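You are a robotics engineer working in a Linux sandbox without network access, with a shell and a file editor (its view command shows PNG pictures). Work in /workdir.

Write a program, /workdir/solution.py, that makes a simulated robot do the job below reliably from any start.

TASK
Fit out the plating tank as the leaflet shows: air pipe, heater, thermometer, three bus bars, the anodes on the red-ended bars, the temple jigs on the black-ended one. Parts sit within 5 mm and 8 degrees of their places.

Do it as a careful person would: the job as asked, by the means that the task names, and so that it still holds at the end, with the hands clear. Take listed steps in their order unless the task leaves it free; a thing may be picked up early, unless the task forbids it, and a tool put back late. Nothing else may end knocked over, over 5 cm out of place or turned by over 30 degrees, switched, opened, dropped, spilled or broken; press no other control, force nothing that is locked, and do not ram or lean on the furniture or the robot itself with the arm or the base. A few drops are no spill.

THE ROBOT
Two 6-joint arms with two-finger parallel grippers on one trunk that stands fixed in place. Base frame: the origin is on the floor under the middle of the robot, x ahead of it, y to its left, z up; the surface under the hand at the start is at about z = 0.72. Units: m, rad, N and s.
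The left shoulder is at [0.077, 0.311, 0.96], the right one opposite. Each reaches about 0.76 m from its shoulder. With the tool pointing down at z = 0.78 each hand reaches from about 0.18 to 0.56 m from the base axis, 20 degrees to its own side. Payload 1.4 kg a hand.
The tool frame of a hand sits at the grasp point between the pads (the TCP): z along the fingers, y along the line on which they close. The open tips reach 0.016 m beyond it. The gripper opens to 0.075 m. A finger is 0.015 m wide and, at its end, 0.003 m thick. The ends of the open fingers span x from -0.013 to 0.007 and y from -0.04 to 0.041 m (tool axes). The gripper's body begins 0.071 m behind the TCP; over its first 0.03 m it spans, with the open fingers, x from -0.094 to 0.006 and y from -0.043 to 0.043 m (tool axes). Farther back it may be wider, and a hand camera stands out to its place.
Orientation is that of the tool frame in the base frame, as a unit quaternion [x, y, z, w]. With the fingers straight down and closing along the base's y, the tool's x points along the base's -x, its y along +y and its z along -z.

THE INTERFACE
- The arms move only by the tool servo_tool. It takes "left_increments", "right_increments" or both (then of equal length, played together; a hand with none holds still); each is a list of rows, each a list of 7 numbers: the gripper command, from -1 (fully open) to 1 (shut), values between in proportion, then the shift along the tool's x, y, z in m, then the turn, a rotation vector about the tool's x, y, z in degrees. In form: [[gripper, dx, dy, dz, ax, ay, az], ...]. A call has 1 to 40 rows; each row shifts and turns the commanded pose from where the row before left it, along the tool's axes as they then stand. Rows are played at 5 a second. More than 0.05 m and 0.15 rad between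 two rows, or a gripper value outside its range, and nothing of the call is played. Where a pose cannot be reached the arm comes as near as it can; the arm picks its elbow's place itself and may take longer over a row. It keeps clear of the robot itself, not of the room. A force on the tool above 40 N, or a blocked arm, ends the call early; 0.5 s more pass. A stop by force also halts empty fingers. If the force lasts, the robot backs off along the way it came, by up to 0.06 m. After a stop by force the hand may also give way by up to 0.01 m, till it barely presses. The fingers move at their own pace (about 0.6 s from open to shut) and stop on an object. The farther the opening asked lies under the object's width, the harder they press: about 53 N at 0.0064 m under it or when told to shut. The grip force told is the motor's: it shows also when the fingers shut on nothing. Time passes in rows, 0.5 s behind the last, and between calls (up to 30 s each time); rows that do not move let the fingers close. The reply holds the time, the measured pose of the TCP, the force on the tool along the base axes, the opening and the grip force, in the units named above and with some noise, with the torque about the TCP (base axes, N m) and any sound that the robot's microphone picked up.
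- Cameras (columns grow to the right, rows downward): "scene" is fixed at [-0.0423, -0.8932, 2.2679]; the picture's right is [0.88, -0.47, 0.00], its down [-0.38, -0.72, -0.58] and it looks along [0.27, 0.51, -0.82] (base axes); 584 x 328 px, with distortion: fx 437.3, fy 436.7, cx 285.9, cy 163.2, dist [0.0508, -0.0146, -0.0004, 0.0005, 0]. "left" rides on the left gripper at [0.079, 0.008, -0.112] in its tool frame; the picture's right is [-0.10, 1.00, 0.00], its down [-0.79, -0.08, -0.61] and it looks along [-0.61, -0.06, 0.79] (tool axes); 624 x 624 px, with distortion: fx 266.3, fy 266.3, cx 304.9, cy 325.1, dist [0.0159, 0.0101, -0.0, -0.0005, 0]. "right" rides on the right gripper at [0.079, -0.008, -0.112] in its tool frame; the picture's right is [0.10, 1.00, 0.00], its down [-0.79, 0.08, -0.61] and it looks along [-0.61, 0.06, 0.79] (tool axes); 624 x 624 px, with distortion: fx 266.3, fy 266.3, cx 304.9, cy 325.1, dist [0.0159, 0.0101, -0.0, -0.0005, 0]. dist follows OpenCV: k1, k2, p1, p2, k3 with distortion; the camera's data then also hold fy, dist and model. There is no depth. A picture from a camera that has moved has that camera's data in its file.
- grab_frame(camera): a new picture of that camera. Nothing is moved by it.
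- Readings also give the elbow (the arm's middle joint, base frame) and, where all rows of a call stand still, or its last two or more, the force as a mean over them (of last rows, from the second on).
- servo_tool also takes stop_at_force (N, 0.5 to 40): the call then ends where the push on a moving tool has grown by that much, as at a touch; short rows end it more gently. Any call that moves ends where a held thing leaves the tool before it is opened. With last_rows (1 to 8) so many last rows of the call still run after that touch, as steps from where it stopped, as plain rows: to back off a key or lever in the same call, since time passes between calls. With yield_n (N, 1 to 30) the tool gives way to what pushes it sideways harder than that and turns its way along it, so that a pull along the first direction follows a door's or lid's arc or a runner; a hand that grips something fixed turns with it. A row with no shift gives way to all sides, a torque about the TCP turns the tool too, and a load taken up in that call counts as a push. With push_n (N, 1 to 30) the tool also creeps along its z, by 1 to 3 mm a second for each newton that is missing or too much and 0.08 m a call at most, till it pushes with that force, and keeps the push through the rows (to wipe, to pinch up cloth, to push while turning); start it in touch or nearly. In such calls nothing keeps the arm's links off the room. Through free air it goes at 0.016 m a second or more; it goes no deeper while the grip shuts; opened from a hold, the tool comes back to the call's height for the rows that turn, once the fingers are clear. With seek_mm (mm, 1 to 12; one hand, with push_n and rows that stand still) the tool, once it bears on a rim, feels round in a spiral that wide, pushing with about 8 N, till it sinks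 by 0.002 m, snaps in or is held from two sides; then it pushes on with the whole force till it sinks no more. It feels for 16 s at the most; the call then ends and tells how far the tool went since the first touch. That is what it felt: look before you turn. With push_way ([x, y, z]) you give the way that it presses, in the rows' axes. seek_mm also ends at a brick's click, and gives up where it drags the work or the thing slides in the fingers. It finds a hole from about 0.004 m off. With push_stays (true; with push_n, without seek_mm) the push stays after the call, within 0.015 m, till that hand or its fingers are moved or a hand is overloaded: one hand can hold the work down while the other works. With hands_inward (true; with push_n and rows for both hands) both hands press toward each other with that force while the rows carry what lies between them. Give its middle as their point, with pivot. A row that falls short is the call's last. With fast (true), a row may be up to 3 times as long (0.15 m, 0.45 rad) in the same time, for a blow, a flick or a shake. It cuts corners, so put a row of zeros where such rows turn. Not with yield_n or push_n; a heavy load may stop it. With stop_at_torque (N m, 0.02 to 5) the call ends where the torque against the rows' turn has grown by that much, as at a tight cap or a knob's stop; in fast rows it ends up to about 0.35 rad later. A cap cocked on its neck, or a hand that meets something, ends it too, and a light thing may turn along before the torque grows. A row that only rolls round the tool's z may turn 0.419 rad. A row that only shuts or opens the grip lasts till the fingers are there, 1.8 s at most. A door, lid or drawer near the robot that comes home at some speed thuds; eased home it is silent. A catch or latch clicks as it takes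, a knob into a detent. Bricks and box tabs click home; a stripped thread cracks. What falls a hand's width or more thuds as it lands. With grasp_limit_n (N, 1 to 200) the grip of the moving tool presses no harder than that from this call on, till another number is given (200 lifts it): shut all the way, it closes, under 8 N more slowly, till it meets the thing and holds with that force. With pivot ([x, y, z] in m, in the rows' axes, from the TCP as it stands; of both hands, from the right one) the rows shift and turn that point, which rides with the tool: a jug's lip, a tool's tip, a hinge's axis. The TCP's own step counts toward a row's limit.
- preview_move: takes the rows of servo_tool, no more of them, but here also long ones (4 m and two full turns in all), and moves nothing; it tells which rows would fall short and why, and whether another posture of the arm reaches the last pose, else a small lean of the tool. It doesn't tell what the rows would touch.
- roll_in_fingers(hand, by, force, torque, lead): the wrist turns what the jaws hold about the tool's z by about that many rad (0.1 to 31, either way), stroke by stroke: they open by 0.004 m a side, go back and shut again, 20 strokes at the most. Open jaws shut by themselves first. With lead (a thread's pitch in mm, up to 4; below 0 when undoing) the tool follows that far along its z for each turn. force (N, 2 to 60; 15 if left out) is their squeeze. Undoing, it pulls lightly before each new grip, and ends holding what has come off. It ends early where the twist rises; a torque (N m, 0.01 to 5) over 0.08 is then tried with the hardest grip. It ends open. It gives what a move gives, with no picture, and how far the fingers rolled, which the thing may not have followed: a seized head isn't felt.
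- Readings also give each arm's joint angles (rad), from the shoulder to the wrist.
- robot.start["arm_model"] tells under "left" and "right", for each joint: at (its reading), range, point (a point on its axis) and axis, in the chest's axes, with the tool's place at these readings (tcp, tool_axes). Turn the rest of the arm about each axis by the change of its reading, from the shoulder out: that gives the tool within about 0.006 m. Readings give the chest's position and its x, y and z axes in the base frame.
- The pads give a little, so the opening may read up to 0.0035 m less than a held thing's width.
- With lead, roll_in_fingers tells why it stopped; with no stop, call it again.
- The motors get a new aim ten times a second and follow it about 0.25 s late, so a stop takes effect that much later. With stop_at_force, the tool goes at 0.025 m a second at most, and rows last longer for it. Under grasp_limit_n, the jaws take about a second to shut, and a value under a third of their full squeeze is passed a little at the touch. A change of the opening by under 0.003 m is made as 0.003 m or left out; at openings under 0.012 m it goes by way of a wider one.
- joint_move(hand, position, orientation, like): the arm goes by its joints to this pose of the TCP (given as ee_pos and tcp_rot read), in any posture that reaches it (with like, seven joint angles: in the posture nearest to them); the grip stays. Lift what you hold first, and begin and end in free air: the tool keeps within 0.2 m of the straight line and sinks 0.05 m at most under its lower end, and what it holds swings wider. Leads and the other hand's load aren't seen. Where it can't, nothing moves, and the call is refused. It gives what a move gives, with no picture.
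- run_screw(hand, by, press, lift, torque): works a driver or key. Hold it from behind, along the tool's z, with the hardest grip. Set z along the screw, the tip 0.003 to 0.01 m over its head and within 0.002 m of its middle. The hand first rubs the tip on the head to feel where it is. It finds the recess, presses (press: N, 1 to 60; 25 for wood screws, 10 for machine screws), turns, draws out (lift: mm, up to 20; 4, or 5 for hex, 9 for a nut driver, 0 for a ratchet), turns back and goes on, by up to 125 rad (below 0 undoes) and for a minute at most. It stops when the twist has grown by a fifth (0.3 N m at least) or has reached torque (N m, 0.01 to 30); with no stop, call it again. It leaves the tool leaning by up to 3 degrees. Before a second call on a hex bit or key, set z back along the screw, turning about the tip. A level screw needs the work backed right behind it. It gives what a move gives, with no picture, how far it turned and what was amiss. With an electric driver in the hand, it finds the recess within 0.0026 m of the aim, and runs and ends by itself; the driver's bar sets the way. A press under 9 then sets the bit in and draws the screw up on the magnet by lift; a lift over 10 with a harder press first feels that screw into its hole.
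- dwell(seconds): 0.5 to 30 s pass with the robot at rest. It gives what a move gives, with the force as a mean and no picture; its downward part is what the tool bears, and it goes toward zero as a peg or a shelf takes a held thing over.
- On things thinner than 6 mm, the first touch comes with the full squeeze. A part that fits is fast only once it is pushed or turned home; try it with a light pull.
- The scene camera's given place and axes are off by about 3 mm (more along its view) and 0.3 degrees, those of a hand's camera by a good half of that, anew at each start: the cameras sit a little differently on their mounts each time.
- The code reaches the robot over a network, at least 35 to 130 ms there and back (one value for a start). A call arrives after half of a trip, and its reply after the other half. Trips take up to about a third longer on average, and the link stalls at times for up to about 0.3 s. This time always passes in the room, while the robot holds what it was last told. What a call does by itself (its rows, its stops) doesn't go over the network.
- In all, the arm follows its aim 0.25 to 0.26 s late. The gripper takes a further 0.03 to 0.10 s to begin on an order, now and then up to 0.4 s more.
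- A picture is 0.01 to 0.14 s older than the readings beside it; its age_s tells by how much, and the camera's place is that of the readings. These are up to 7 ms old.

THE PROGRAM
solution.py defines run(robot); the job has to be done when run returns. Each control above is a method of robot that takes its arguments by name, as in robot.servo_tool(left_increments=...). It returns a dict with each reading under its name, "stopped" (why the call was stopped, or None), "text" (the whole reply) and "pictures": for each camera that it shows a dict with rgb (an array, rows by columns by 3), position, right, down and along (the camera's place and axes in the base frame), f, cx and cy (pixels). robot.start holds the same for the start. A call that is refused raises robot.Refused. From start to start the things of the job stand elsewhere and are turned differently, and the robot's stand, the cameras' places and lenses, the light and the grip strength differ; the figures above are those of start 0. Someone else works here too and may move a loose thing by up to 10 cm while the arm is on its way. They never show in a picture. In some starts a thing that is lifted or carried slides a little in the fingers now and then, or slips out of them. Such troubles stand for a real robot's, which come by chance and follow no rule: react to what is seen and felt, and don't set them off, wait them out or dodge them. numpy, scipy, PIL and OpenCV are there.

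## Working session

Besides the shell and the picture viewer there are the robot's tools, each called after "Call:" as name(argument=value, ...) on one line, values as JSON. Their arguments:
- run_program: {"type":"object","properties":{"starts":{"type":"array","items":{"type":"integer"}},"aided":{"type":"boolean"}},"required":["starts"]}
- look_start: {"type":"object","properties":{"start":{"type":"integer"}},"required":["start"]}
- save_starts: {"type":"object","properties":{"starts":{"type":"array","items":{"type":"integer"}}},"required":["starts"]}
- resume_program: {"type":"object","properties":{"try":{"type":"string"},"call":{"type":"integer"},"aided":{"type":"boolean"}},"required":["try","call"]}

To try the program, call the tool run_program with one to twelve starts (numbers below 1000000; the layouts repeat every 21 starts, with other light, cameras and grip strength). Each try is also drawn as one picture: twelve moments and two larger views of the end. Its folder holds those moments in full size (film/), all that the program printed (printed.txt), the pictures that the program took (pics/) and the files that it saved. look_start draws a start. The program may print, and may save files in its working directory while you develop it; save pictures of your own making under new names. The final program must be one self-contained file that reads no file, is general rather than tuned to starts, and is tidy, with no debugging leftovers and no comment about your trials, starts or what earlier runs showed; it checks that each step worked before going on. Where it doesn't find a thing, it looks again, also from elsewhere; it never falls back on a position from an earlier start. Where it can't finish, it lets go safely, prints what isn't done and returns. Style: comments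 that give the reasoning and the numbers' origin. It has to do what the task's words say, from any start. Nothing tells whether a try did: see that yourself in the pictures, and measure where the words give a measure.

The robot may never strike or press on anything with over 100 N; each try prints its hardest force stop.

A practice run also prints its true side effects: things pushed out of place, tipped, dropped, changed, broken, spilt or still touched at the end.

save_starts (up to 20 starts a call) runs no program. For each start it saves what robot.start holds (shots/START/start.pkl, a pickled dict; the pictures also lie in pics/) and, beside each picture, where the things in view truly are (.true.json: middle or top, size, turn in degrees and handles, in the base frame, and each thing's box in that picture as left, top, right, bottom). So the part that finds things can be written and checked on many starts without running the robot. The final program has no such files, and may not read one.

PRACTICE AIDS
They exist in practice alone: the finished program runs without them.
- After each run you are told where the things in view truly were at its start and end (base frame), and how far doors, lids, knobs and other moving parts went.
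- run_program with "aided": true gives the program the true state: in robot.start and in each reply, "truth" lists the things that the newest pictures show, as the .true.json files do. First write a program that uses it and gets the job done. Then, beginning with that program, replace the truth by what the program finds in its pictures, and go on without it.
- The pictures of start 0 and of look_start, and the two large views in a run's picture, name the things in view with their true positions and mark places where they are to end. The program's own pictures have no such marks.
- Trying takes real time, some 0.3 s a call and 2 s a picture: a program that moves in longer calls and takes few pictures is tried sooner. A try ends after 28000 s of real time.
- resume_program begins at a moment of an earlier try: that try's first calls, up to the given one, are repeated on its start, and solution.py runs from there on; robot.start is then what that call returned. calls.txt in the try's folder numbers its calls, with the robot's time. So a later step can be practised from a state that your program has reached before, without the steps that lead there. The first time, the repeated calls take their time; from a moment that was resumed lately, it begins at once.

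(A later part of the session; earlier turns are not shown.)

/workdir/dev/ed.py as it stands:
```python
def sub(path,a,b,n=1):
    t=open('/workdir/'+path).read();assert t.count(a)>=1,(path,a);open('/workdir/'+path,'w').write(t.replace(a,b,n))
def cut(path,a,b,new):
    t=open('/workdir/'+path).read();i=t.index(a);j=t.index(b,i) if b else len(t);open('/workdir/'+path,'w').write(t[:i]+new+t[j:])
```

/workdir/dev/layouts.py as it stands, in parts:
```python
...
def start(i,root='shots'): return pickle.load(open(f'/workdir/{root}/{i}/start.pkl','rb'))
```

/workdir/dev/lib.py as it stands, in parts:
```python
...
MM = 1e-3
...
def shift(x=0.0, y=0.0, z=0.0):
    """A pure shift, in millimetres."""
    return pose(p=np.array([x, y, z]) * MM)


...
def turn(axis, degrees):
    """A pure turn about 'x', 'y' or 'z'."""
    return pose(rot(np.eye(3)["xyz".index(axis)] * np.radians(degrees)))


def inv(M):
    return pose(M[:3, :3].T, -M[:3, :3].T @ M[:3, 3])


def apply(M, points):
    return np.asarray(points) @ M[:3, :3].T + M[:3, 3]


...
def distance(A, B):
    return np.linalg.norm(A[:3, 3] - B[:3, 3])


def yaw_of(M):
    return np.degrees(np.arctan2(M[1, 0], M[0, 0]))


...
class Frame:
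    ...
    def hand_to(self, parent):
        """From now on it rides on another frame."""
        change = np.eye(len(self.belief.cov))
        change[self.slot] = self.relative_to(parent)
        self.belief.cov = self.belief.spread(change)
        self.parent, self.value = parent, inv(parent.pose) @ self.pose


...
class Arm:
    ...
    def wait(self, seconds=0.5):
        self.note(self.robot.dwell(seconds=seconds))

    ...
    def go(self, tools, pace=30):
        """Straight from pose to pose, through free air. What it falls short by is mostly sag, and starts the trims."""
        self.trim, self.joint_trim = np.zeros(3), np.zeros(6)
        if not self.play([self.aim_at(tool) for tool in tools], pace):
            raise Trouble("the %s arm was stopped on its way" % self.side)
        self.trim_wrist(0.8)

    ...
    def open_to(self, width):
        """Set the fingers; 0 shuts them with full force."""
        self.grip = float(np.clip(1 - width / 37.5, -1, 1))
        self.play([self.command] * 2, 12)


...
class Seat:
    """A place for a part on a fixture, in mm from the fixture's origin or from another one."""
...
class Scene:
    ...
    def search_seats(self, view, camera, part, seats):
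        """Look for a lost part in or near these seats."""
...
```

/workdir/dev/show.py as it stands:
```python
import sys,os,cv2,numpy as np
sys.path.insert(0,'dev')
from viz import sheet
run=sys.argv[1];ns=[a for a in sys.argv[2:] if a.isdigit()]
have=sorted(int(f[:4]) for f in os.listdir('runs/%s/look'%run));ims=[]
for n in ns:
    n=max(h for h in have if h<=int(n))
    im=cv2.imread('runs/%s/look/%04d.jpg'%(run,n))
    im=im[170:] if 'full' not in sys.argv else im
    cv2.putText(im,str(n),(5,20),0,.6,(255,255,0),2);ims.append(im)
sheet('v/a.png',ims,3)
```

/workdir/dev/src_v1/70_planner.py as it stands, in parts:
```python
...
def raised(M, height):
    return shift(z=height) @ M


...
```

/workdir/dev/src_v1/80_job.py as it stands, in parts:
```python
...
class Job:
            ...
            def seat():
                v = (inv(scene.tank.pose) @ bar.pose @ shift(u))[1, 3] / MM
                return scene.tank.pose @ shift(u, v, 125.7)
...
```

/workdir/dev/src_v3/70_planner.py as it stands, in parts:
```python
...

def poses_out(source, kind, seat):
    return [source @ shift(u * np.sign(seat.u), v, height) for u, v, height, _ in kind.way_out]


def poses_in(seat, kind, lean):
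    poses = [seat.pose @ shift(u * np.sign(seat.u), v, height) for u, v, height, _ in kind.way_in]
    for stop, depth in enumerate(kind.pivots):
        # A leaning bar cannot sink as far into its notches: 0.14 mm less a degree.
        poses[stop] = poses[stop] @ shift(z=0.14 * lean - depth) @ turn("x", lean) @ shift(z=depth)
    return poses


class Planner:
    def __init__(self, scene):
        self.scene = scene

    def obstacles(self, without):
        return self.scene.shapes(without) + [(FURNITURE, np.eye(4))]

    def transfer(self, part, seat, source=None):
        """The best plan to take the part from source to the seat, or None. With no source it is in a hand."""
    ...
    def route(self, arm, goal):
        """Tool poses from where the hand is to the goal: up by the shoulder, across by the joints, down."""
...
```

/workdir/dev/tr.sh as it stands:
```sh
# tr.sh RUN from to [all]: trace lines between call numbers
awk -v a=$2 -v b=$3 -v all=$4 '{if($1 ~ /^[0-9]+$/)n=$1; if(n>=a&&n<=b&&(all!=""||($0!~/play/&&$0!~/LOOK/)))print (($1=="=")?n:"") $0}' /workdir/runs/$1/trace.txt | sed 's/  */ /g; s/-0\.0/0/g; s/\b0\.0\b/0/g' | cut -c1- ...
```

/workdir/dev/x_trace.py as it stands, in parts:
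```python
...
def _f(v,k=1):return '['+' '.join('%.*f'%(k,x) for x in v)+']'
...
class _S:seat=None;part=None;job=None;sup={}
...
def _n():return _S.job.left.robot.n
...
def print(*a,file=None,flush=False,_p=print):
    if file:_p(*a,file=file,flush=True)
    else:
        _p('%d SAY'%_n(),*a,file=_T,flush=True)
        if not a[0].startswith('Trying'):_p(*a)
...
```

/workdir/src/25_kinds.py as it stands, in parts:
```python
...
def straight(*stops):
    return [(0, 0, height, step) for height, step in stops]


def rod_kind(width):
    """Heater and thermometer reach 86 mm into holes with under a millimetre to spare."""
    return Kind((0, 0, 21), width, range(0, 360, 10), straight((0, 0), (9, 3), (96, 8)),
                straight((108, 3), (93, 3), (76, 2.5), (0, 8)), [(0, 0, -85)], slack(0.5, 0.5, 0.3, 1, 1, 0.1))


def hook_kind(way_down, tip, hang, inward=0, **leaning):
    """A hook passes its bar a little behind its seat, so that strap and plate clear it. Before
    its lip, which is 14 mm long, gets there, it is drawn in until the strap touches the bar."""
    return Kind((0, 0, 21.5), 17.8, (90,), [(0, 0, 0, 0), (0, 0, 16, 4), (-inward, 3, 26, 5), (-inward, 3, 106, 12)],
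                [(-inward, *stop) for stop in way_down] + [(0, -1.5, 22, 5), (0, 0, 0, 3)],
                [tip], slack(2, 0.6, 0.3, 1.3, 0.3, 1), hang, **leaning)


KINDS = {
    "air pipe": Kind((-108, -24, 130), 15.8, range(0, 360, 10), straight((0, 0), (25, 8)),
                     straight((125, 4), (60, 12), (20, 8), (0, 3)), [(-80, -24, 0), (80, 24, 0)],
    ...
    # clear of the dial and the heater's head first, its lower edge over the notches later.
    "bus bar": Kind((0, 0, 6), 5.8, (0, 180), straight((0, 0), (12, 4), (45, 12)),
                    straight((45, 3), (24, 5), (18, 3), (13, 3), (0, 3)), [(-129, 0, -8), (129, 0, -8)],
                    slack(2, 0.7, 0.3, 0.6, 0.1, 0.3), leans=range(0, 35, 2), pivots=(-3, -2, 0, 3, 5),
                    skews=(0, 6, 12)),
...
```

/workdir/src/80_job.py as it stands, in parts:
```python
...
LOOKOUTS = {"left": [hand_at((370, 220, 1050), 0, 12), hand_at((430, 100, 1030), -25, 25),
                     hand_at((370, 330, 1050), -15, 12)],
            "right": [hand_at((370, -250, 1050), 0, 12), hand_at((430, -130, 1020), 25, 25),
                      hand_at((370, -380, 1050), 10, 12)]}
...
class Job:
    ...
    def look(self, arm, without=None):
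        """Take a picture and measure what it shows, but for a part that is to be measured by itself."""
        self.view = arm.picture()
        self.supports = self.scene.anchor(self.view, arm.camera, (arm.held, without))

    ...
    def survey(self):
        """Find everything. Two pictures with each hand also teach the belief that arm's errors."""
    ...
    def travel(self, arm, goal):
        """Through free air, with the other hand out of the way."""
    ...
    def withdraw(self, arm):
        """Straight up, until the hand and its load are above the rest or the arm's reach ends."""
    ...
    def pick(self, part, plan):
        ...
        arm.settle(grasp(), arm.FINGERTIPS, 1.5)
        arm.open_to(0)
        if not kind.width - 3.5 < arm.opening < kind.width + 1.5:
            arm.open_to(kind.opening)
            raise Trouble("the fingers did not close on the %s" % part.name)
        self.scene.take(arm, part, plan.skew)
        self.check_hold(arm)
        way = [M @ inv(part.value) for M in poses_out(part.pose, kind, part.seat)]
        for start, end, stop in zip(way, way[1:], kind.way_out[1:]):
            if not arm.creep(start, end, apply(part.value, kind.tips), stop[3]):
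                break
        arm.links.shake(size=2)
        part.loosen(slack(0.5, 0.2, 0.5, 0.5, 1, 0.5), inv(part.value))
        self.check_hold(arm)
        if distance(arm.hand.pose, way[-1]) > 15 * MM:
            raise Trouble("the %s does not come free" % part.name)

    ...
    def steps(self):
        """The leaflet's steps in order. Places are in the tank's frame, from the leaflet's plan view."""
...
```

```bash
cd /workdir && bash dev/tr.sh 019_start3 303 434 | cut -c1-200; bash dev/tr.sh 019_start3 330 347 all | cut -c1-200;  bash dev/tr.sh 019_start7 470 660 | cut -c1-200
```

```text
303 = bus bar 0.72 grip[1.6 0 -1.2][-0.4 0.5 0.1] true[1.0 0.3 0.1] tilt 6
303 PUT bus bar tank u 0 v 48 lean 22
306 = bus bar 0.78 seat[1.5 -5.6 59.1][21.3 -0.9 0] sd[0.6 0.2 0.4] grip[1.2 0 -1.3][-0.5 0.9 0.2] true[0.7 1.1 0.2] tilt 21
313 = bus bar 0.74 seat[-1.7 0.6 48.7][21.4 0.1 0.3] sd[0.6 0.2 0.4] grip[1.2 0 -1.3][-0.3 0.9 0.2] true[0.2 0.5 0.6] tilt 21
320 = bus bar 0.69 seat[0.4 0.9 27.5][21.6 0.1 0.1] sd[0.5 0.2 0.4] grip[1.0 0 -1.4][-0.3 1.0 0.2] true[1.1 0.7 -0.3] tilt 21
325 = bus bar 0.67 seat[0.7 0.2 21.3][21.4 0 0.1] sd[0.5 0.2 0.3] grip[1.1 0 -1.2][-0.3 1.0 0.2] true[0.8 1.0 -0.1] tilt 21
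330 = bus bar 0.69 seat[1.4 -1.0 12.0][21.3 0 0.1] sd[0.5 0.2 0.3] grip[1.1 0 -1.2][-0.2 1.0 0.2] true[0.2 0.6 0.3] tilt 21
339 = bus bar 0.81 seat[1.2 -0.9 5.9][20.1 -0.9 0.3] sd[0.6 0.2 0.4] grip[1.1 0.4 -1.0][2.2 1.7 0] true[1.0 1.3 0.4] tilt 22
347 SAY Trying again: the bus bar is held up on its way in.
347 PUT bus bar tank u 0 v 48 lean 18
350 = bus bar 0.74 seat[0.8 -6.7 52.1][15.9 -0.6 -0.5] sd[0.6 0.2 0.4] grip[1.2 0.5 -1.0][2.7 1.7 0.1] true[0.8 0.4 0.2] tilt 19
357 = bus bar 0.72 seat[-0.1 0.5 47.5][18.0 -0.3 0.3] sd[0.7 0.2 0.5] grip[0.9 0.1 -1.3][2.4 1.7 -0.1] true[0.5 1.2 -0.3] tilt 20
364 = bus bar 0.59 seat[1.0 1.8 27.5][17.6 -0.4 -0.2] sd[0.6 0.2 0.4] grip[0.8 0.2 -1.3][2.4 1.8 -0.1] true[0.3 1.4 -0.3] tilt 20
369 = bus bar 0.72 seat[1.7 0 20.0][16.8 -0.5 -0.3] sd[0.7 0.2 0.5] grip[0.8 0.5 -1.4][2.8 1.7 0.1] true[1.2 0.9 0.2] tilt 20
373 = bus bar 0.76 seat[1.3 -0.2 14.3][17.2 -0.5 0.2] sd[0.6 0.2 0.4] grip[0.8 0.5 -1.4][3.0 1.7 0.1] true[1.3 1.5 -0.1] tilt 20
381 = bus bar 0.79 seat[0.8 -1.1 5.8][18.5 -1.0 0.3] sd[0.6 0.2 0.4] grip[0.8 0.5 -1.3][3.0 1.8 0.1] true[1.2 1.0 0.4] tilt 22
389 SAY Trying again: the bus bar is held up on its way in.
389 PUT bus bar tank u 0 v 48 lean 18
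392 = bus bar 0.73 seat[2.7 -4.5 53.1][16.2 -0.8 0.2] sd[0.6 0.2 0.4] grip[0.9 0.6 -1.2][3.2 1.8 0.2] true[0.8 0.5 0.1] tilt 19
399 = bus bar 0.65 seat[-0.7 1.7 49.0][17.4 0.1 0.1] sd[0.5 0.2 0.4] grip[1.1 0.5 -1.1][3.3 1.8 0.2] true[1.3 0.7 0.2] tilt 21
406 = bus bar 0.67 seat[-0.2 0.8 27.7][17.5 0 0.1] sd[0.5 0.2 0.3] grip[1.1 0.5 -1.2][3.3 1.8 0.2] true[1.2 1.1 0.6] tilt 21
411 = bus bar 0.71 seat[1.4 0.7 20.1][17.5 -0.6 -0.1] sd[0.5 0.1 0.3] grip[1.0 0.6 -1.2][3.3 1.8 0.2] true[1.5 0.7 0.1] tilt 21
415 = bus bar 0.79 seat[0 -1.8 14.0][17.5 -0.7 -0.1] sd[0.5 0.1 0.3] grip[1.0 0.5 -1.2][3.3 1.8 0.2] true[0.8 1.1 0.2] tilt 21
422 = bus bar 0.79 seat[-1.3 -2.3 1.9][17.7 -0.6 -0.1] sd[0.4 0.1 0.3] grip[1.0 0.5 -1.2][3.3 1.8 0.2] true[1.1 0.7 0.4] tilt 21
429 = bus bar 0.79 seat[-2.6 0.7 0.1][-0.2 0 0] sd[0.4 0.2 0.3] grip[1.4 0.2 36.7][22.0 1.3 -0.3] true[-0.1 -0.2 0.2] tilt 0
434 PICK bus bar right az 180 tilt 31 lean 6
 330 LOOK r tank 0.75
330 = bus bar 0.69 seat[1.4 -1.0 12.0][21.3 0 0.1] sd[0.5 0.2 0.3] grip[1.1 0 -1.2][-0.2 1.0 0.2] true[0.2 0.6 0.3] tilt 21
 331 r play1 at [592 -72 852] miss [0.5 -0.4 -0.7] [0.2 0.6 0.1] trim [3.0 -1.3 2.5] F [10 3 -2] w 5.8 
 332 r play1 at [591 -72 847] miss [0.3 -0.5 -2.3] [0 0.3 0.2] trim [2.9 -1.2 2.8] F [8 3 0] w 5.8 
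 333 r play1 at [592 -73 845] miss [1.2 -0.9 -1.2] [-0.2 0.1 0.1] trim [2.8 -1.0 3.7] F [7 3 0] w 5.8 
 334 r play1 at [592 -72 845] miss [1.2 -0.4 1.4] [-0.1 0 0.2] trim [2.3 -0.6 4.2] F [-2 -0 -1] w 5.8 
 335 r play1 at [592 -72 844] miss [1.3 -0.7 3.5] [-0.1 0 0.1] trim [1.8 -0.4 3.6] F [7 3 4] w 5.8 
 336 r play1 at [592 -72 844] miss [0.9 -0.2 3.2] [-0.1 -0.2 0.2] trim [1.3 -0.2 2.4] F [5 2 7] w 5.8 
 337 r play1 at [591 -72 843] miss [0.7 0.1 2.8] [-0.1 -0.4 0.2] trim [0.9 -0.1 1.2] F [5 1 7] w 5.8 
 339 LOOK r tank 0.76
339 = bus bar 0.81 seat[1.2 -0.9 5.9][20.1 -0.9 0.3] sd[0.6 0.2 0.4] grip[1.1 0.4 -1.0][2.2 1.7 0] true[1.0 1.3 0.4] tilt 22
 340 r play1 at [591 -71 848] miss [1.3 1.0 -0.8] [0 -0.6 0.1] trim [0.9 0 0] F [-10 -4 -2] w 5.8 
 341 r play1 at [590 -71 852] miss [-1.4 0.7 -1.6] [0 0.3 0.2] trim [0.3 -0.4 0.4] F [9 4 -4] w 5.8 
 342 r play1 at [592 -72 857] miss [0.2 0 -2.3] [0.1 0 0.2] trim [0.9 -0.7 1.0] F [1 0 -6] w 5.8 
 343 r play1 at [592 -71 860] miss [0.1 0.5 -0.7] [0 0.1 0.1] trim [0.8 -0.7 2.0] F [-3 -2 -5] w 5.8 
 344 r play1 at [593 -72 863] miss [0.1 0.1 -2.6] [0 0.1 0.1] trim [0.8 -0.9 2.2] F [0 0 -7] w 5.8 
 345 r play1 at [594 -70 872] miss [1.5 1.3 1.1] [0 -0.1 0.1] trim [0.8 -0.9 3.3] F [-4 -2 -5] w 5.8 
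 346 r play1 at [591 -70 878] miss [-1.3 0.6 -0.8] [0.2 0.3 0.4] trim [0.2 -1.5 2.9] F [1 0 -6] w 5.8 
 347 r play1 at [593 -70 888] miss [0.4 -0.3 0.6] [0.2 0.1 0.2] trim [0.8 -1.7 3.2] F [0 0 -6] w 5.8 
347 SAY Trying again: the bus bar is held up on its way in.
347 PUT bus bar tank u 0 v 48 lean 18
472 = bus bar 0.78 grip[1.7 0.1 -1.3][-0.1 0.8 0.2] true[1.3 1.3 -0.4] tilt 2
472 PUT bus bar tank u 0 v 0 lean 18
476 = bus bar 0.79 seat[-1.2 -1.3 59.2][17.2 0.2 -0.3] sd[0.6 0.2 0.4] grip[1.6 0.1 -1.1][-0.2 0.8 0.2] true[0.3 1.5 -0.7] tilt 17
483 = bus bar 0.78 seat[0.5 2.2 48.2][18.1 -0.6 -0.3] sd[0.5 0.2 0.3] grip[1.6 0.1 -1.1][-0.2 0.8 0.2] true[0.2 -0.3 -0.7] tilt 18
490 = bus bar 0.78 seat[-0.3 1.5 26.6][17.8 -0.8 0] sd[0.5 0.2 0.3] grip[1.6 0.1 -1.0][-0.2 0.8 0.3] true[-0.1 0.2 -0.2] tilt 18
495 = bus bar 0.79 seat[0.2 -1.1 17.6][17.3 -0.8 0.1] sd[0.4 0.2 0.3] grip[1.7 0.1 -1.0][-0.1 0.8 0.3] true[0.6 -0.2 -0.1] tilt 17
499 = bus bar 0.78 seat[-0.1 -0.4 14.8][17.7 -0.6 0.1] sd[0.4 0.1 0.3] grip[1.7 0.1 -1.0][-0.2 0.8 0.3] true[-0.1 0.6 -0.3] tilt 17
506 = bus bar 0.80 seat[0 -1.4 3.3][17.9 -1.2 0.2] sd[0.6 0.2 0.4] grip[1.8 0 -1.1][-0.1 1.3 0.2] true[-0.1 -0.2 -0.8] tilt 18
515 SAY Trying again: the bus bar is held up on its way in.
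515 PUT bus bar tank u 0 v 0 lean 18
518 = bus bar 0.76 seat[-0.4 -2.8 54.5][17.0 -0.5 -0.1] sd[0.6 0.2 0.4] grip[1.8 0 -1.2][-0.1 1.2 0.2] true[0.4 0.4 -1.0] tilt 17
525 = bus bar 0.76 seat[0.5 0.1 44.5][17.3 -0.3 0.1] sd[0.5 0.2 0.3] grip[1.8 0.1 -1.2][-0.1 1.3 0.3] true[0.5 0.3 -1.0] tilt 17
532 = bus bar 0.74 seat[0.5 1.3 28.3][17.7 -0.2 0.1] sd[0.5 0.1 0.3] grip[1.8 0.1 -1.2][-0.2 1.2 0.3] true[0.3 0.4 -0.8] tilt 17
537 = bus bar 0.79 seat[1.9 0.6 19.4][17.5 -0.3 0] sd[0.4 0.1 0.3] grip[1.8 0.1 -1.1][-0.1 1.3 0.3] true[0 -0.2 -0.9] tilt 17
541 = bus bar 0.80 seat[2.0 -0.4 15.4][17.3 -0.4 0.1] sd[0.4 0.1 0.3] grip[1.7 0.1 -1.1][-0.1 1.3 0.3] true[0 -0.1 -0.9] tilt 17
548 = bus bar 0.81 seat[-0.1 -1.6 3.8][17.8 -1.0 0.3] sd[0.6 0.1 0.4] grip[1.6 0 -1.2][-0.1 2.0 0.2] true[0.2 -0.2 -0.2] tilt 18
555 SAY Trying again: the bus bar is held up on its way in.
555 PUT bus bar tank u 0 v 0 lean 18
558 = bus bar 0.74 seat[1.4 -4.2 53.7][16.9 -0.7 0.4] sd[0.6 0.2 0.4] grip[1.6 0.1 -1.3][-0.1 2.0 0.2] true[0.8 0.3 -0.2] tilt 17
565 = bus bar 0.78 seat[0.2 1.6 47.9][17.8 0.1 -0.5] sd[0.5 0.2 0.3] grip[1.5 0.1 -1.2][-0.2 2.1 0.2] true[0 0.1 -0.3] tilt 18
572 = bus bar 0.76 seat[0.7 -0.3 24.5][17.3 0 -0.5] sd[0.5 0.1 0.3] grip[1.6 0.1 -1.2][-0.1 2.1 0.3] true[1.0 0.7 -0.9] tilt 17
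577 = bus bar 0.78 seat[0.7 -0.3 19.9][17.1 0 -0.5] sd[0.4 0.1 0.3] grip[1.6 0.1 -1.2][-0.1 2.1 0.3] true[-0.1 0.6 -0.3] tilt 17
581 = bus bar 0.81 seat[0.4 0.6 16.9][17.3 0 -0.5] sd[0.4 0.1 0.3] grip[1.6 0.1 -1.2][-0.1 2.1 0.3] true[0.1 0.4 -0.4] tilt 17
591 = bus bar 0.80 seat[0.4 -0.1 5.9][18.4 -0.2 -0.4] sd[0.6 0.1 0.4] grip[1.5 0 -1.2][0 2.7 0.1] true[0.8 0.4 -0.3] tilt 18
600 SAY Trying again: the bus bar is held up on its way in.
600 PUT bus bar tank u 0 v 0 lean 16
603 = bus bar 0.76 seat[0.8 -4.4 55.1][15.0 -0.7 -0.5] sd[0.6 0.2 0.4] grip[1.5 0.1 -1.2][-0.1 2.7 0.2] true[0 -0.2 -0.5] tilt 15
610 = bus bar 0.79 seat[-0.4 1.3 49.7][15.9 -0.1 0.3] sd[0.5 0.1 0.3] grip[1.5 0.1 -1.2][-0.1 2.7 0.2] true[0.3 0.6 0] tilt 16
617 = bus bar 0.76 seat[1.7 0.5 26.5][15.5 -0.2 0.3] sd[0.5 0.1 0.3] grip[1.5 0.1 -1.3][0 2.7 0.2] true[0.2 0.7 -0.8] tilt 15
623 = bus bar 0.79 seat[1.0 -0.7 16.1][15.4 -0.2 0.4] sd[0.4 0.1 0.3] grip[1.5 0.1 -1.3][0 2.7 0.2] true[0.4 0 -0.5] tilt 15
627 = bus bar 0.77 seat[1.0 -1.2 14.1][15.4 -0.2 0.4] sd[0.4 0.1 0.3] grip[1.4 0 -1.3][0 2.7 0.2] true[0.8 0.1 -0.4] tilt 15
634 = bus bar 0.81 seat[-0.2 -1.7 4.0][15.5 -0.6 0.2] sd[0.6 0.1 0.4] grip[1.3 0 -1.4][0 3.1 0.3] true[0.4 0.9 -0.3] tilt 15
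641 = bus bar 0.86 seat[-0.9 0.6 0.1][-0.2 0 0] sd[0.4 0.2 0.3] grip[-1.7 4.6 40.3][17.4 3.6 1.4] true[0.9 0.3 -0.5] tilt 0
646 PICK bus bar right az 180 tilt 25 lean 8
649 = bus bar 0.91 grip[2.2 -2.1 182.9][0.3 -0.2 -0.2] true[1.5 0.4 0] tilt 0
652 = bus bar 0.81 grip[0.7 -1.3 36.9][0.3 0.1 -0.2] true[1.5 0.4 0] tilt 0
```

```bash
cd /workdir && bash dev/tr.sh 019_start9 18 160 | cut -c1-200; echo; bash dev/tr.sh 019_start7 110 215 | cut -c1-200; echo;  bash dev/tr.sh 019_start2 935 1030 | cut -c1-200
```

```text
18 PICK air pipe right az 90 tilt 46 lean 0
21 = air pipe 0.85 grip[-0.1 -0.4 76.9][-0.5 0.1 -0.1] true[0.6 1.5 -0.2] tilt 0
24 = air pipe 0.81 grip[-0.4 -2.0 35.5][-0.2 0 -0.1] true[0.2 1.6 -0.2] tilt 0
34 = air pipe 0.89 grip[0.9 1.5 0][0.7 -0.5 0.3] true[0.2 1.4 -0.3] tilt 0
42 = air pipe 0.88 grip[0.1 1.1 -0.9][0.6 -0.1 0] true[0.3 -0.4 -0.5] tilt 0
51 = air pipe 0.89 grip[0.2 1.1 -0.8][0.6 -0.1 -0.1] true[0.2 -0.3 -0.4] tilt 1
51 PUT air pipe tank u 0 v 0 lean 0
55 = air pipe 0.86 seat[-3.5 -1.3 139.0][0 -0.1 0.3] sd[0.3 0.4 0.3] grip[0.5 0.6 -0.7][0.7 -0.2 -0.1] true[-1.8 -1.0 -1.5] tilt 0
62 = air pipe 0.85 seat[-2.9 0.8 123.5][-0.2 0.1 -0.3] sd[0.2 0.3 0.3] grip[0.4 0.9 -0.6][0.8 -0.2 -0.1] true[-1.6 -0.4 -1.1] tilt 0
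70 = air pipe 0.80 seat[-1.6 2.9 62.2][0.4 0.4 -0.5] sd[0.2 0.3 0.2] grip[0.3 0.8 -0.7][0.7 -0.1 0] true[-1.6 -0.9 -0.9] tilt 1
78 = air pipe 0.77 seat[0.4 8.7 23.0][3.1 -0.3 -0.2] sd[0.5 5.0 0.9] grip[-0.2 -6.3 -2.2][-2.3 0.1 0] true[-4.9 -1.2 -2.4] tilt 0
92 SAY Trying again: the air pipe has slid in the fingers.
93 PUT air pipe tank u 0 v 0 lean 0
96 = air pipe 0.86 seat[-3.8 -7.9 134.9][-3.2 0.3 0.2] sd[0.3 0.4 0.3] grip[0.4 0.9 -0.7][0.9 -0.1 0] true[-2.4 -0.9 -1.6] tilt 3
96 SAY Trying again: the air pipe has slid in the fingers.
96 PUT air pipe tank u 0 v 0 lean 0
99 = air pipe 0.85 seat[0.9 -2.0 130.3][-0.9 0 0] sd[0.3 0.3 0.3] grip[0.5 0.9 -0.5][0.9 -0.2 -0.1] true[-1.9 -1.3 -0.9] tilt 1
105 = air pipe 0.85 seat[0 1.1 125.0][0.2 -0.2 -0.3] sd[0.2 0.3 0.3] grip[0.5 1.0 -0.5][0.9 -0.2 0] true[-2.1 -0.7 -0.6] tilt 0
113 = air pipe 0.80 seat[-0.9 1.5 61.6][0.8 0.1 -0.3] sd[0.2 0.2 0.2] grip[0.5 0.9 -0.5][0.8 -0.2 0] true[-2.6 -1.1 -1.3] tilt 1
121 = air pipe 0.64 seat[-1.3 1.8 20.9][0.8 0.1 -0.2] sd[0.2 0.3 0.2] grip[0.4 0.9 -0.5][0.8 -0.2 0] true[-1.7 -0.5 -1.6] tilt 1
131 = air pipe 0.62 seat[-0.3 2.7 0.3][1.4 0 -0.6] sd[0.2 0.3 0.2] grip[0.4 0.8 -0.6][0.8 -0.2 0] true[-3.0 -0.7 -0.8] tilt 1
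138 = air pipe 0.66 seat[0.4 0.3 0][-0.2 -0.2 -0.2] sd[0.5 1.1 0.3] grip[-0.8 3.6 32.8][3.2 0 -0.7] true[-1.2 0.3 -0.6] tilt 0
143 PICK heater left az 60 tilt 37 lean 0
147 = heater 0.72 grip[-2.1 -0.5 83.7][-0.1 0 0.1] true[0.7 -1.2 0] tilt 0
150 = heater 0.65 grip[-0.7 -1.9 36.4][-0.1 0.1 0] true[0.6 -1.3 0] tilt 0
160 = heater 0.74 grip[0.6 -0.2 -0.5][0.9 -0.3 -0.1] true[0.6 -1.3 0] tilt 0

113 = heater 0.65 grip[0.2 0.7 -1.1][-0.9 -0.3 -0.2] true[1.1 0.4 -0.2] tilt 0
130 = heater 0.68 grip[0 0.3 6.3][-1.1 -0.2 -0.1] true[1.8 0.1 0.4] tilt 2
130 SAY Trying again: the heater has slid in the fingers.
134 PUT heater heater holder u -25 v 0 lean 0
137 = heater 0.71 seat[-0.6 -2.0 117.3][-0.8 0.2 -0.1] sd[0.4 0.7 0.4] grip[-0.1 0 6.4][-0.9 -0.2 0] true[1.6 0.6 0] tilt 0
144 = heater 0.69 seat[-0.1 1.1 106.5][-0.3 0.6 -0.1] sd[0.4 0.6 0.3] grip[-0.1 -0.1 6.4][-0.8 -0.2 0] true[1.5 0.7 0.7] tilt 1
151 = heater 0.71 seat[0.9 1.3 92.0][-0.5 0.5 -0.2] sd[0.3 0.5 0.3] grip[-0.1 -0.2 6.5][-0.9 -0.2 0.1] true[1.6 0.7 0.2] tilt 1
160 = heater 0.71 seat[1.1 -0.2 74.7][-0.5 0.1 0.3] sd[0.3 0.5 0.3] grip[-0.1 -0.1 6.5][-0.9 -0.2 0.1] true[2.2 -0.3 0.4] tilt 0
172 = heater 0.69 seat[0.9 2.7 -0.2][-0.1 0.1 0.4] sd[0.3 0.5 0.3] grip[0 0.1 6.7][-0.9 -0.2 0.1] true[1.2 0.2 0.4] tilt 0
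179 = heater 0.61 seat[0.2 0.3 0.3][-0.4 -0.2 0] sd[0.4 0.6 0.3] grip[0.3 3.3 42.3][-0.3 0.2 1.3] true[3.3 -0.9 -0.1] tilt 0
183 PICK heater left az 80 tilt 52 lean 0
186 = heater 0.73 grip[2.0 -0.7 83.9][0.4 -0.3 -0.1] true[3.0 -0.8 -0.1] tilt 0
189 = heater 0.59 grip[0.1 -3.2 36.0][-0.4 -0.2 -0.1] true[2.8 -0.8 0] tilt 0
199 = heater 0.64 grip[-0.3 0.5 -0.5][1.2 0.1 -0.2] true[2.8 -0.7 0] tilt 0
207 = heater 0.66 grip[-0.7 -3.0 -3.3][-0.4 0.2 0.2] true[2.1 -0.1 0.3] tilt 0

936 = anode 0.73 grip[-0.8 -6.3 36.1][-0.1 0.1 0] true[0.5 -0.7 0] tilt 5
946 = anode 0.79 grip[-1.4 1.1 0.2][0.4 0.7 -0.1] true[0.7 -0.7 -0.2] tilt 5
953 = anode 0.73 grip[-0.1 -0.5 -2.1][0.5 0.2 -0.2] true[0.8 -0.4 -0.2] tilt 5
969 = anode 0.74 grip[-0.1 -0.2 -2.3][-0.2 0.1 -0.3] true[1.3 -0.5 -0.4] tilt 6
969 PUT anode tank u 51 v -49 lean 0
972 = anode 0.80 seat[0.1 -0.4 108.7][-2.5 -0.1 -0.2] sd[0.3 0.6 0.4] grip[-0.2 -0.1 5.8][0.7 0 0] true[1.2 -0.2 -0.4] tilt 3
972 SAY Trying again: the anode has slid in the fingers.
972 PUT anode tank u 51 v -49 lean 0
975 = anode 0.79 seat[0.4 -0.2 120.1][-1.1 0 0] sd[0.2 0.5 0.3] grip[-0.1 -0.3 5.9][0.7 0 0] true[1.2 0 -0.9] tilt 1
981 = anode 0.79 seat[-0.1 4.2 111.6][-0.2 0 0.1] sd[0.2 0.4 0.3] grip[-0.1 -0.3 5.9][0.8 0 0] true[1.4 0 -0.5] tilt 1
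990 = anode 0.71 seat[-0.1 4.6 41.9][-0.6 -0.1 0] sd[0.2 0.4 0.2] grip[-0.1 -0.4 6.0][0.8 0 0.1] true[1.1 0.1 -0.7] tilt 1
997 = anode 0.75 seat[1.1 -0.4 22.6][-0.6 -0.6 -0.1] sd[0.2 0.4 0.2] grip[-0.1 -0.5 6.0][0.9 0 0.1] true[0.8 0 -0.4] tilt 1
1007 = anode 0.73 seat[-0.2 0.5 0.5][-0.4 -0.6 0] sd[0.1 0.4 0.2] grip[-0.1 -0.5 6.0][0.9 0 0.1] true[0.9 -0.4 -0.3] tilt 1
1014 = anode 0.74 seat[-0.3 0.7 0.3][-4.7 0 0.2] sd[0.3 0.4 0.3] grip[-1.8 1.3 44.3][7.0 -0.1 -0.1] true[0.2 -0.7 0] tilt 5
1016 PICK anode left az 90 tilt 55 lean 0
1020 = anode 0.65 grip[-0.6 -6.9 67.6][-0.3 0 0.3] true[-0.4 -0.7 0.2] tilt 5
1023 = anode 0.71 grip[1.0 -2.8 35.4][-1.0 0.2 0.1] true[0 -0.5 0.4] tilt 5
```

```bash
cd /workdir && python3 dev/show.py 019_start9 70 78 121 && cat dev/t35.py && cat dev/viz.py
```

```text
from seq import *
import os
run=sys.argv[1];want=[int(x) for x in sys.argv[2:]];ims=[]
def hook(j,arm,n,p):
    if n in want:
        S=j.scene;b=j.belief.save();S.observe(j.view,arm.camera,[p]);box=(235,280,395,440) if p.name=='anode' else (160,230,470,540);s=4 if p.name=='anode' else 2.06
        g=lambda:S.edges(j.view,arm.camera,[t for t in S.things if t.located]).values()
        ims.append(draw(j.view,[],s,box));ims.append(draw(j.view,g(),s,box));print(n,S.support(j.view,arm.camera,[p]),S.agreement(j.view,arm.camera));j.belief.restore(b)
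        S.observe_held(j.view,arm) if arm.held else S.observe_resting(j.view,arm.camera,p)
        ims.append(draw(j.view,g(),s,box));print(n,S.support(j.view,arm.camera,[p]),S.agreement(j.view,arm.camera));j.belief.restore(b)
seq(run,open(os.devnull,'w'),max(want)+1,hook);sheet('v/%s.png'%run,ims,3)
from lib import *
def draw(view,groups,s=2,box_=None,gam=0.7,flip=True):
    im=cv2.resize((255*(view.rgb[...,::-1]/255)**gam).astype(np.uint8),None,fx=s,fy=s,interpolation=cv2.INTER_CUBIC)
    for smp in groups:
        if not len(smp):continue
        _,xy,n=view.outline(smp);gap,w=view.match(xy,n,1.5)
        for p,g,k in zip(xy,gap,w):
            cv2.circle(im,tuple(np.round(((p+.5)*s-.5)*16).astype(int)),16 if s>1.4 else 9,(0,255,0) if k>0 and abs(g)<1 else (0,0,255),-1,cv2.LINE_AA,4)
    if flip:im=im[::-1,::-1]
    if box_:x0,y0,x1,y1=[int(b*s) for b in box_];im=im[y0:y1,x0:x1]
    return np.ascontiguousarray(im)
def sheet(path,ims,cols):
    h=max(i.shape[0] for i in ims);w=max(i.shape[1] for i in ims);rows=-(-len(ims)//cols)
    O=np.zeros((h*rows,w*cols,3),np.uint8)
    for k,i in enumerate(ims):O[k//cols*h:k//cols*h+i.shape[0],k%cols*w:k%cols*w+i.shape[1]]=i
    cv2.imwrite(path,O)
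def read_pose(r,s): return pose(Rotation.from_quat(r[s+'_tcp_rot']).as_matrix(),r[s+'_ee_pos'])
```

View /workdir/v/a.png

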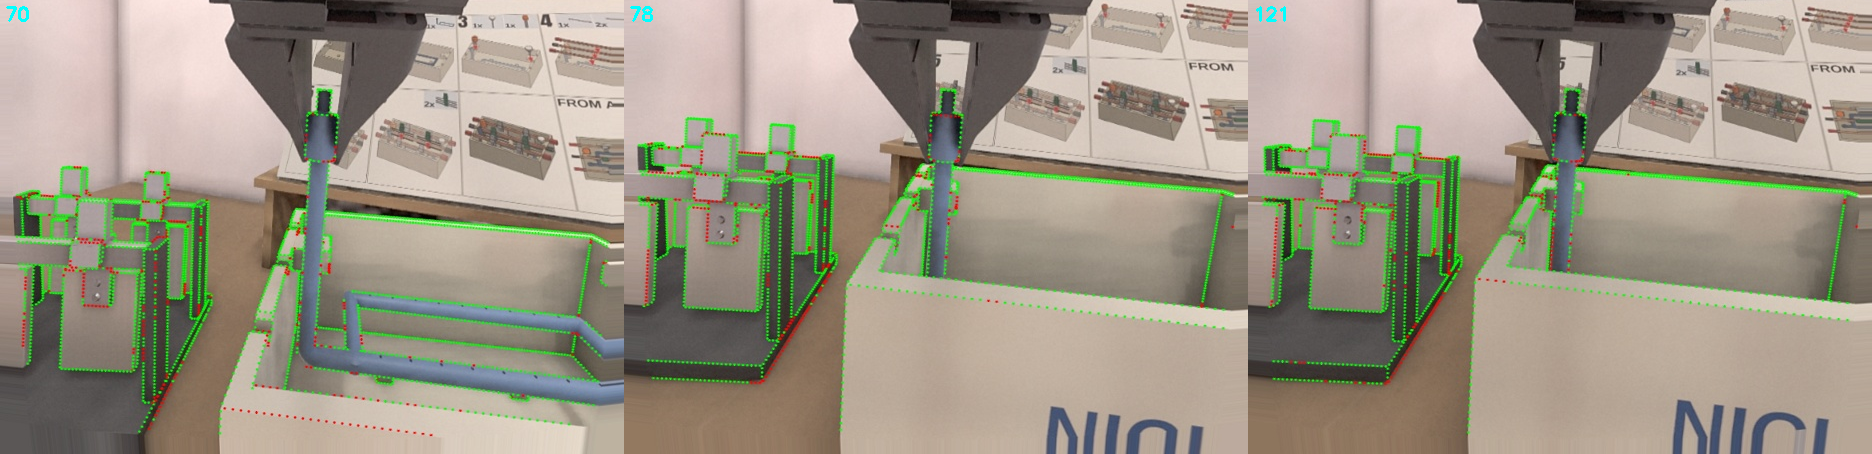

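```bash
cd /workdir && cat > /tmp/e2.py <<'E'
import sys;sys.path.insert(0,'dev')
from ed import *
sub('src/25_kinds.py','straight((45, 3), (24, 5), (18, 3), (13, 3), (0, 3))','straight((45, 3), (24, 5), (16, 3), (9, 3), (0, 2.5))')
sub('src/25_kinds.py','pivots=(-3, -2, 0, 3, 5)','pivots=(-3, -2, 2, 7, 7.7)')
sub('src/25_kinds.py','straight((0, 0), (9, 3), (96, 8))','straight((9, 3), (96, 8))')
sub('src/25_kinds.py','[(0, 0, 0, 0), (0, 0, 16, 4), (-inward, 3, 26, 5), (-inward, 3, 106, 12)]','[(0, 0, 16, 4), (-inward, 1, 26, 5), (-inward, 1, 106, 12)]')
sub('src/25_kinds.py','straight((0, 0), (25, 8))','straight((25, 8))')
sub('src/25_kinds.py','straight((0, 0), (12, 4), (45, 12))','straight((12, 4), (45, 12))')
cut('src/70_planner.py','def poses_out','class Planner','''def poses_out(source, kind, seat):
    upright = source @ turn("x", -kind.hang)
    return [source] + [upright @ shift(u * np.sign(seat.u), v, height) for u, v, height, _ in kind.way_out]


def poses_in(seat, kind, lean):
    # A leaning bar cannot sink as far into its notches: 0.1 mm less a degree.
    poses = [seat.pose @ shift(u * np.sign(seat.u), v, height) for u, v, height, _ in kind.way_in]
    for stop, depth in enumerate(kind.pivots):
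        short = max(0, 0.1 * lean - kind.way_in[stop][2])
        poses[stop] = poses[stop] @ shift(z=short - depth) @ turn("x", lean) @ shift(z=depth)
    return poses


''')
sub('src/80_job.py','zip(way, way[1:], kind.way_out[1:])','zip(way, way[1:], kind.way_out)')
E
python3 /tmp/e2.py && cat > dev/x_drop.py <<'E'
def _drops(s):
    rng=np.random.default_rng(int(abs(s.left.robot.start['right_ee_pos'][0])*1e5)+int(s.left.robot.start['pictures']['left']['f']*100))
    s.survey();steps=s.steps()
    for b,st in zip(s.scene.bars,steps[3:6]):pass
    for st in steps[:8]+steps[10:11]:
        part=st.part
        try:
            if st.name.endswith('anode'):st=st._replace(seat=Seat(s.scene.tank,-50,-48,125.7),spare_seats=())
            if st.name.endswith('jig'):st=st._replace(seat=Seat(s.scene.tank,60,0,125.7))
            plan=s.plan(st);arm=plan.arm
            lo,hi={'air pipe':(30,140),'heater':(88,150),'thermometer':(88,150),'bus bar':(15,140),'anode':(30,150),'jig':(30,150)}[part.name]
            want=rng.uniform(lo,hi);out=part.kind.way_out;src=part.pose
            if want<out[-1][2]:part.kind.way_out=[r for r in out if r[2]<want]+[(*out[-1][:2],want,out[-1][3])]
            try:s.pick(part,plan)
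            finally:part.kind.way_out=out
            if want>out[-1][2]:
                way=s.planner.route(arm,raised(poses_in(plan.seat,part.kind,plan.lean)[0]@inv(part.value),12))
                d=np.cumsum([distance(a,b) for a,b in zip([arm.hand.pose]+way,way)])/MM
                k=max(1,int((d<want-out[-1][2]).sum()));arm.go(way[:k])
            rel=inv(src)@part.pose
            arm.open_to(40);arm.wait(1.5)
            arm.held=None;part.hand_to(s.scene.table);part.lost=True
            _S.plan=_S.seat=None
            s.withdraw(arm);s.look(arm);T=list(arm.robot.last.get('truth',[]))
            for k in(0,1):
                s.travel(arm,LOOKOUTS[arm.side][k]);s.look(arm);T+=arm.robot.last.get('truth',[])
            c=apply(src,part.shape.centre);known=[apply(t.pose,t.shape.centre) for t in s.scene.things if t.located and t.name==part.name]+getattr(s,'fallen',[])
            T=[t for t in T if part.name in t['name'] and 'stand' not in t['name'] and 'holder' not in t['name'] and all(np.linalg.norm(k-t['centre'])>.005 for k in known)]
            t=min(T,key=lambda t:np.linalg.norm(c-t['centre'])) if T else None
            if t:s.fallen=getattr(s,'fallen',[])+[np.array(t['centre'])]
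            print('DROP',part.name,'from',_f(rel[:3,3]/MM,0),'->',t and _f(src[:3,:3].T@(t['centre']-c)/MM,0)+' yaw %d tilt %d z %.3f'%(t['yaw']-yaw_of(src),t['tilt'],t['centre'][2]),'n',_n())
            s.scene.search_seats(s.view,arm.camera,part,[part.seat])
        except Trouble as e:
            print('skip',part.name,str(e))
            if s.busy.held:s.busy.open_to(40);s.busy.held=None;part.hand_to(s.scene.table);part.lost=True
            s.withdraw(s.busy)
Job.fit_out=_drops
Job.finish=lambda s:None
_score=lambda r:None
E
bash dev/build.sh dev/rec.py dev/x_trace.py dev/x_run.py dev/x_drop.py && python3 -c "import solution"
```

```text
(no output)
```

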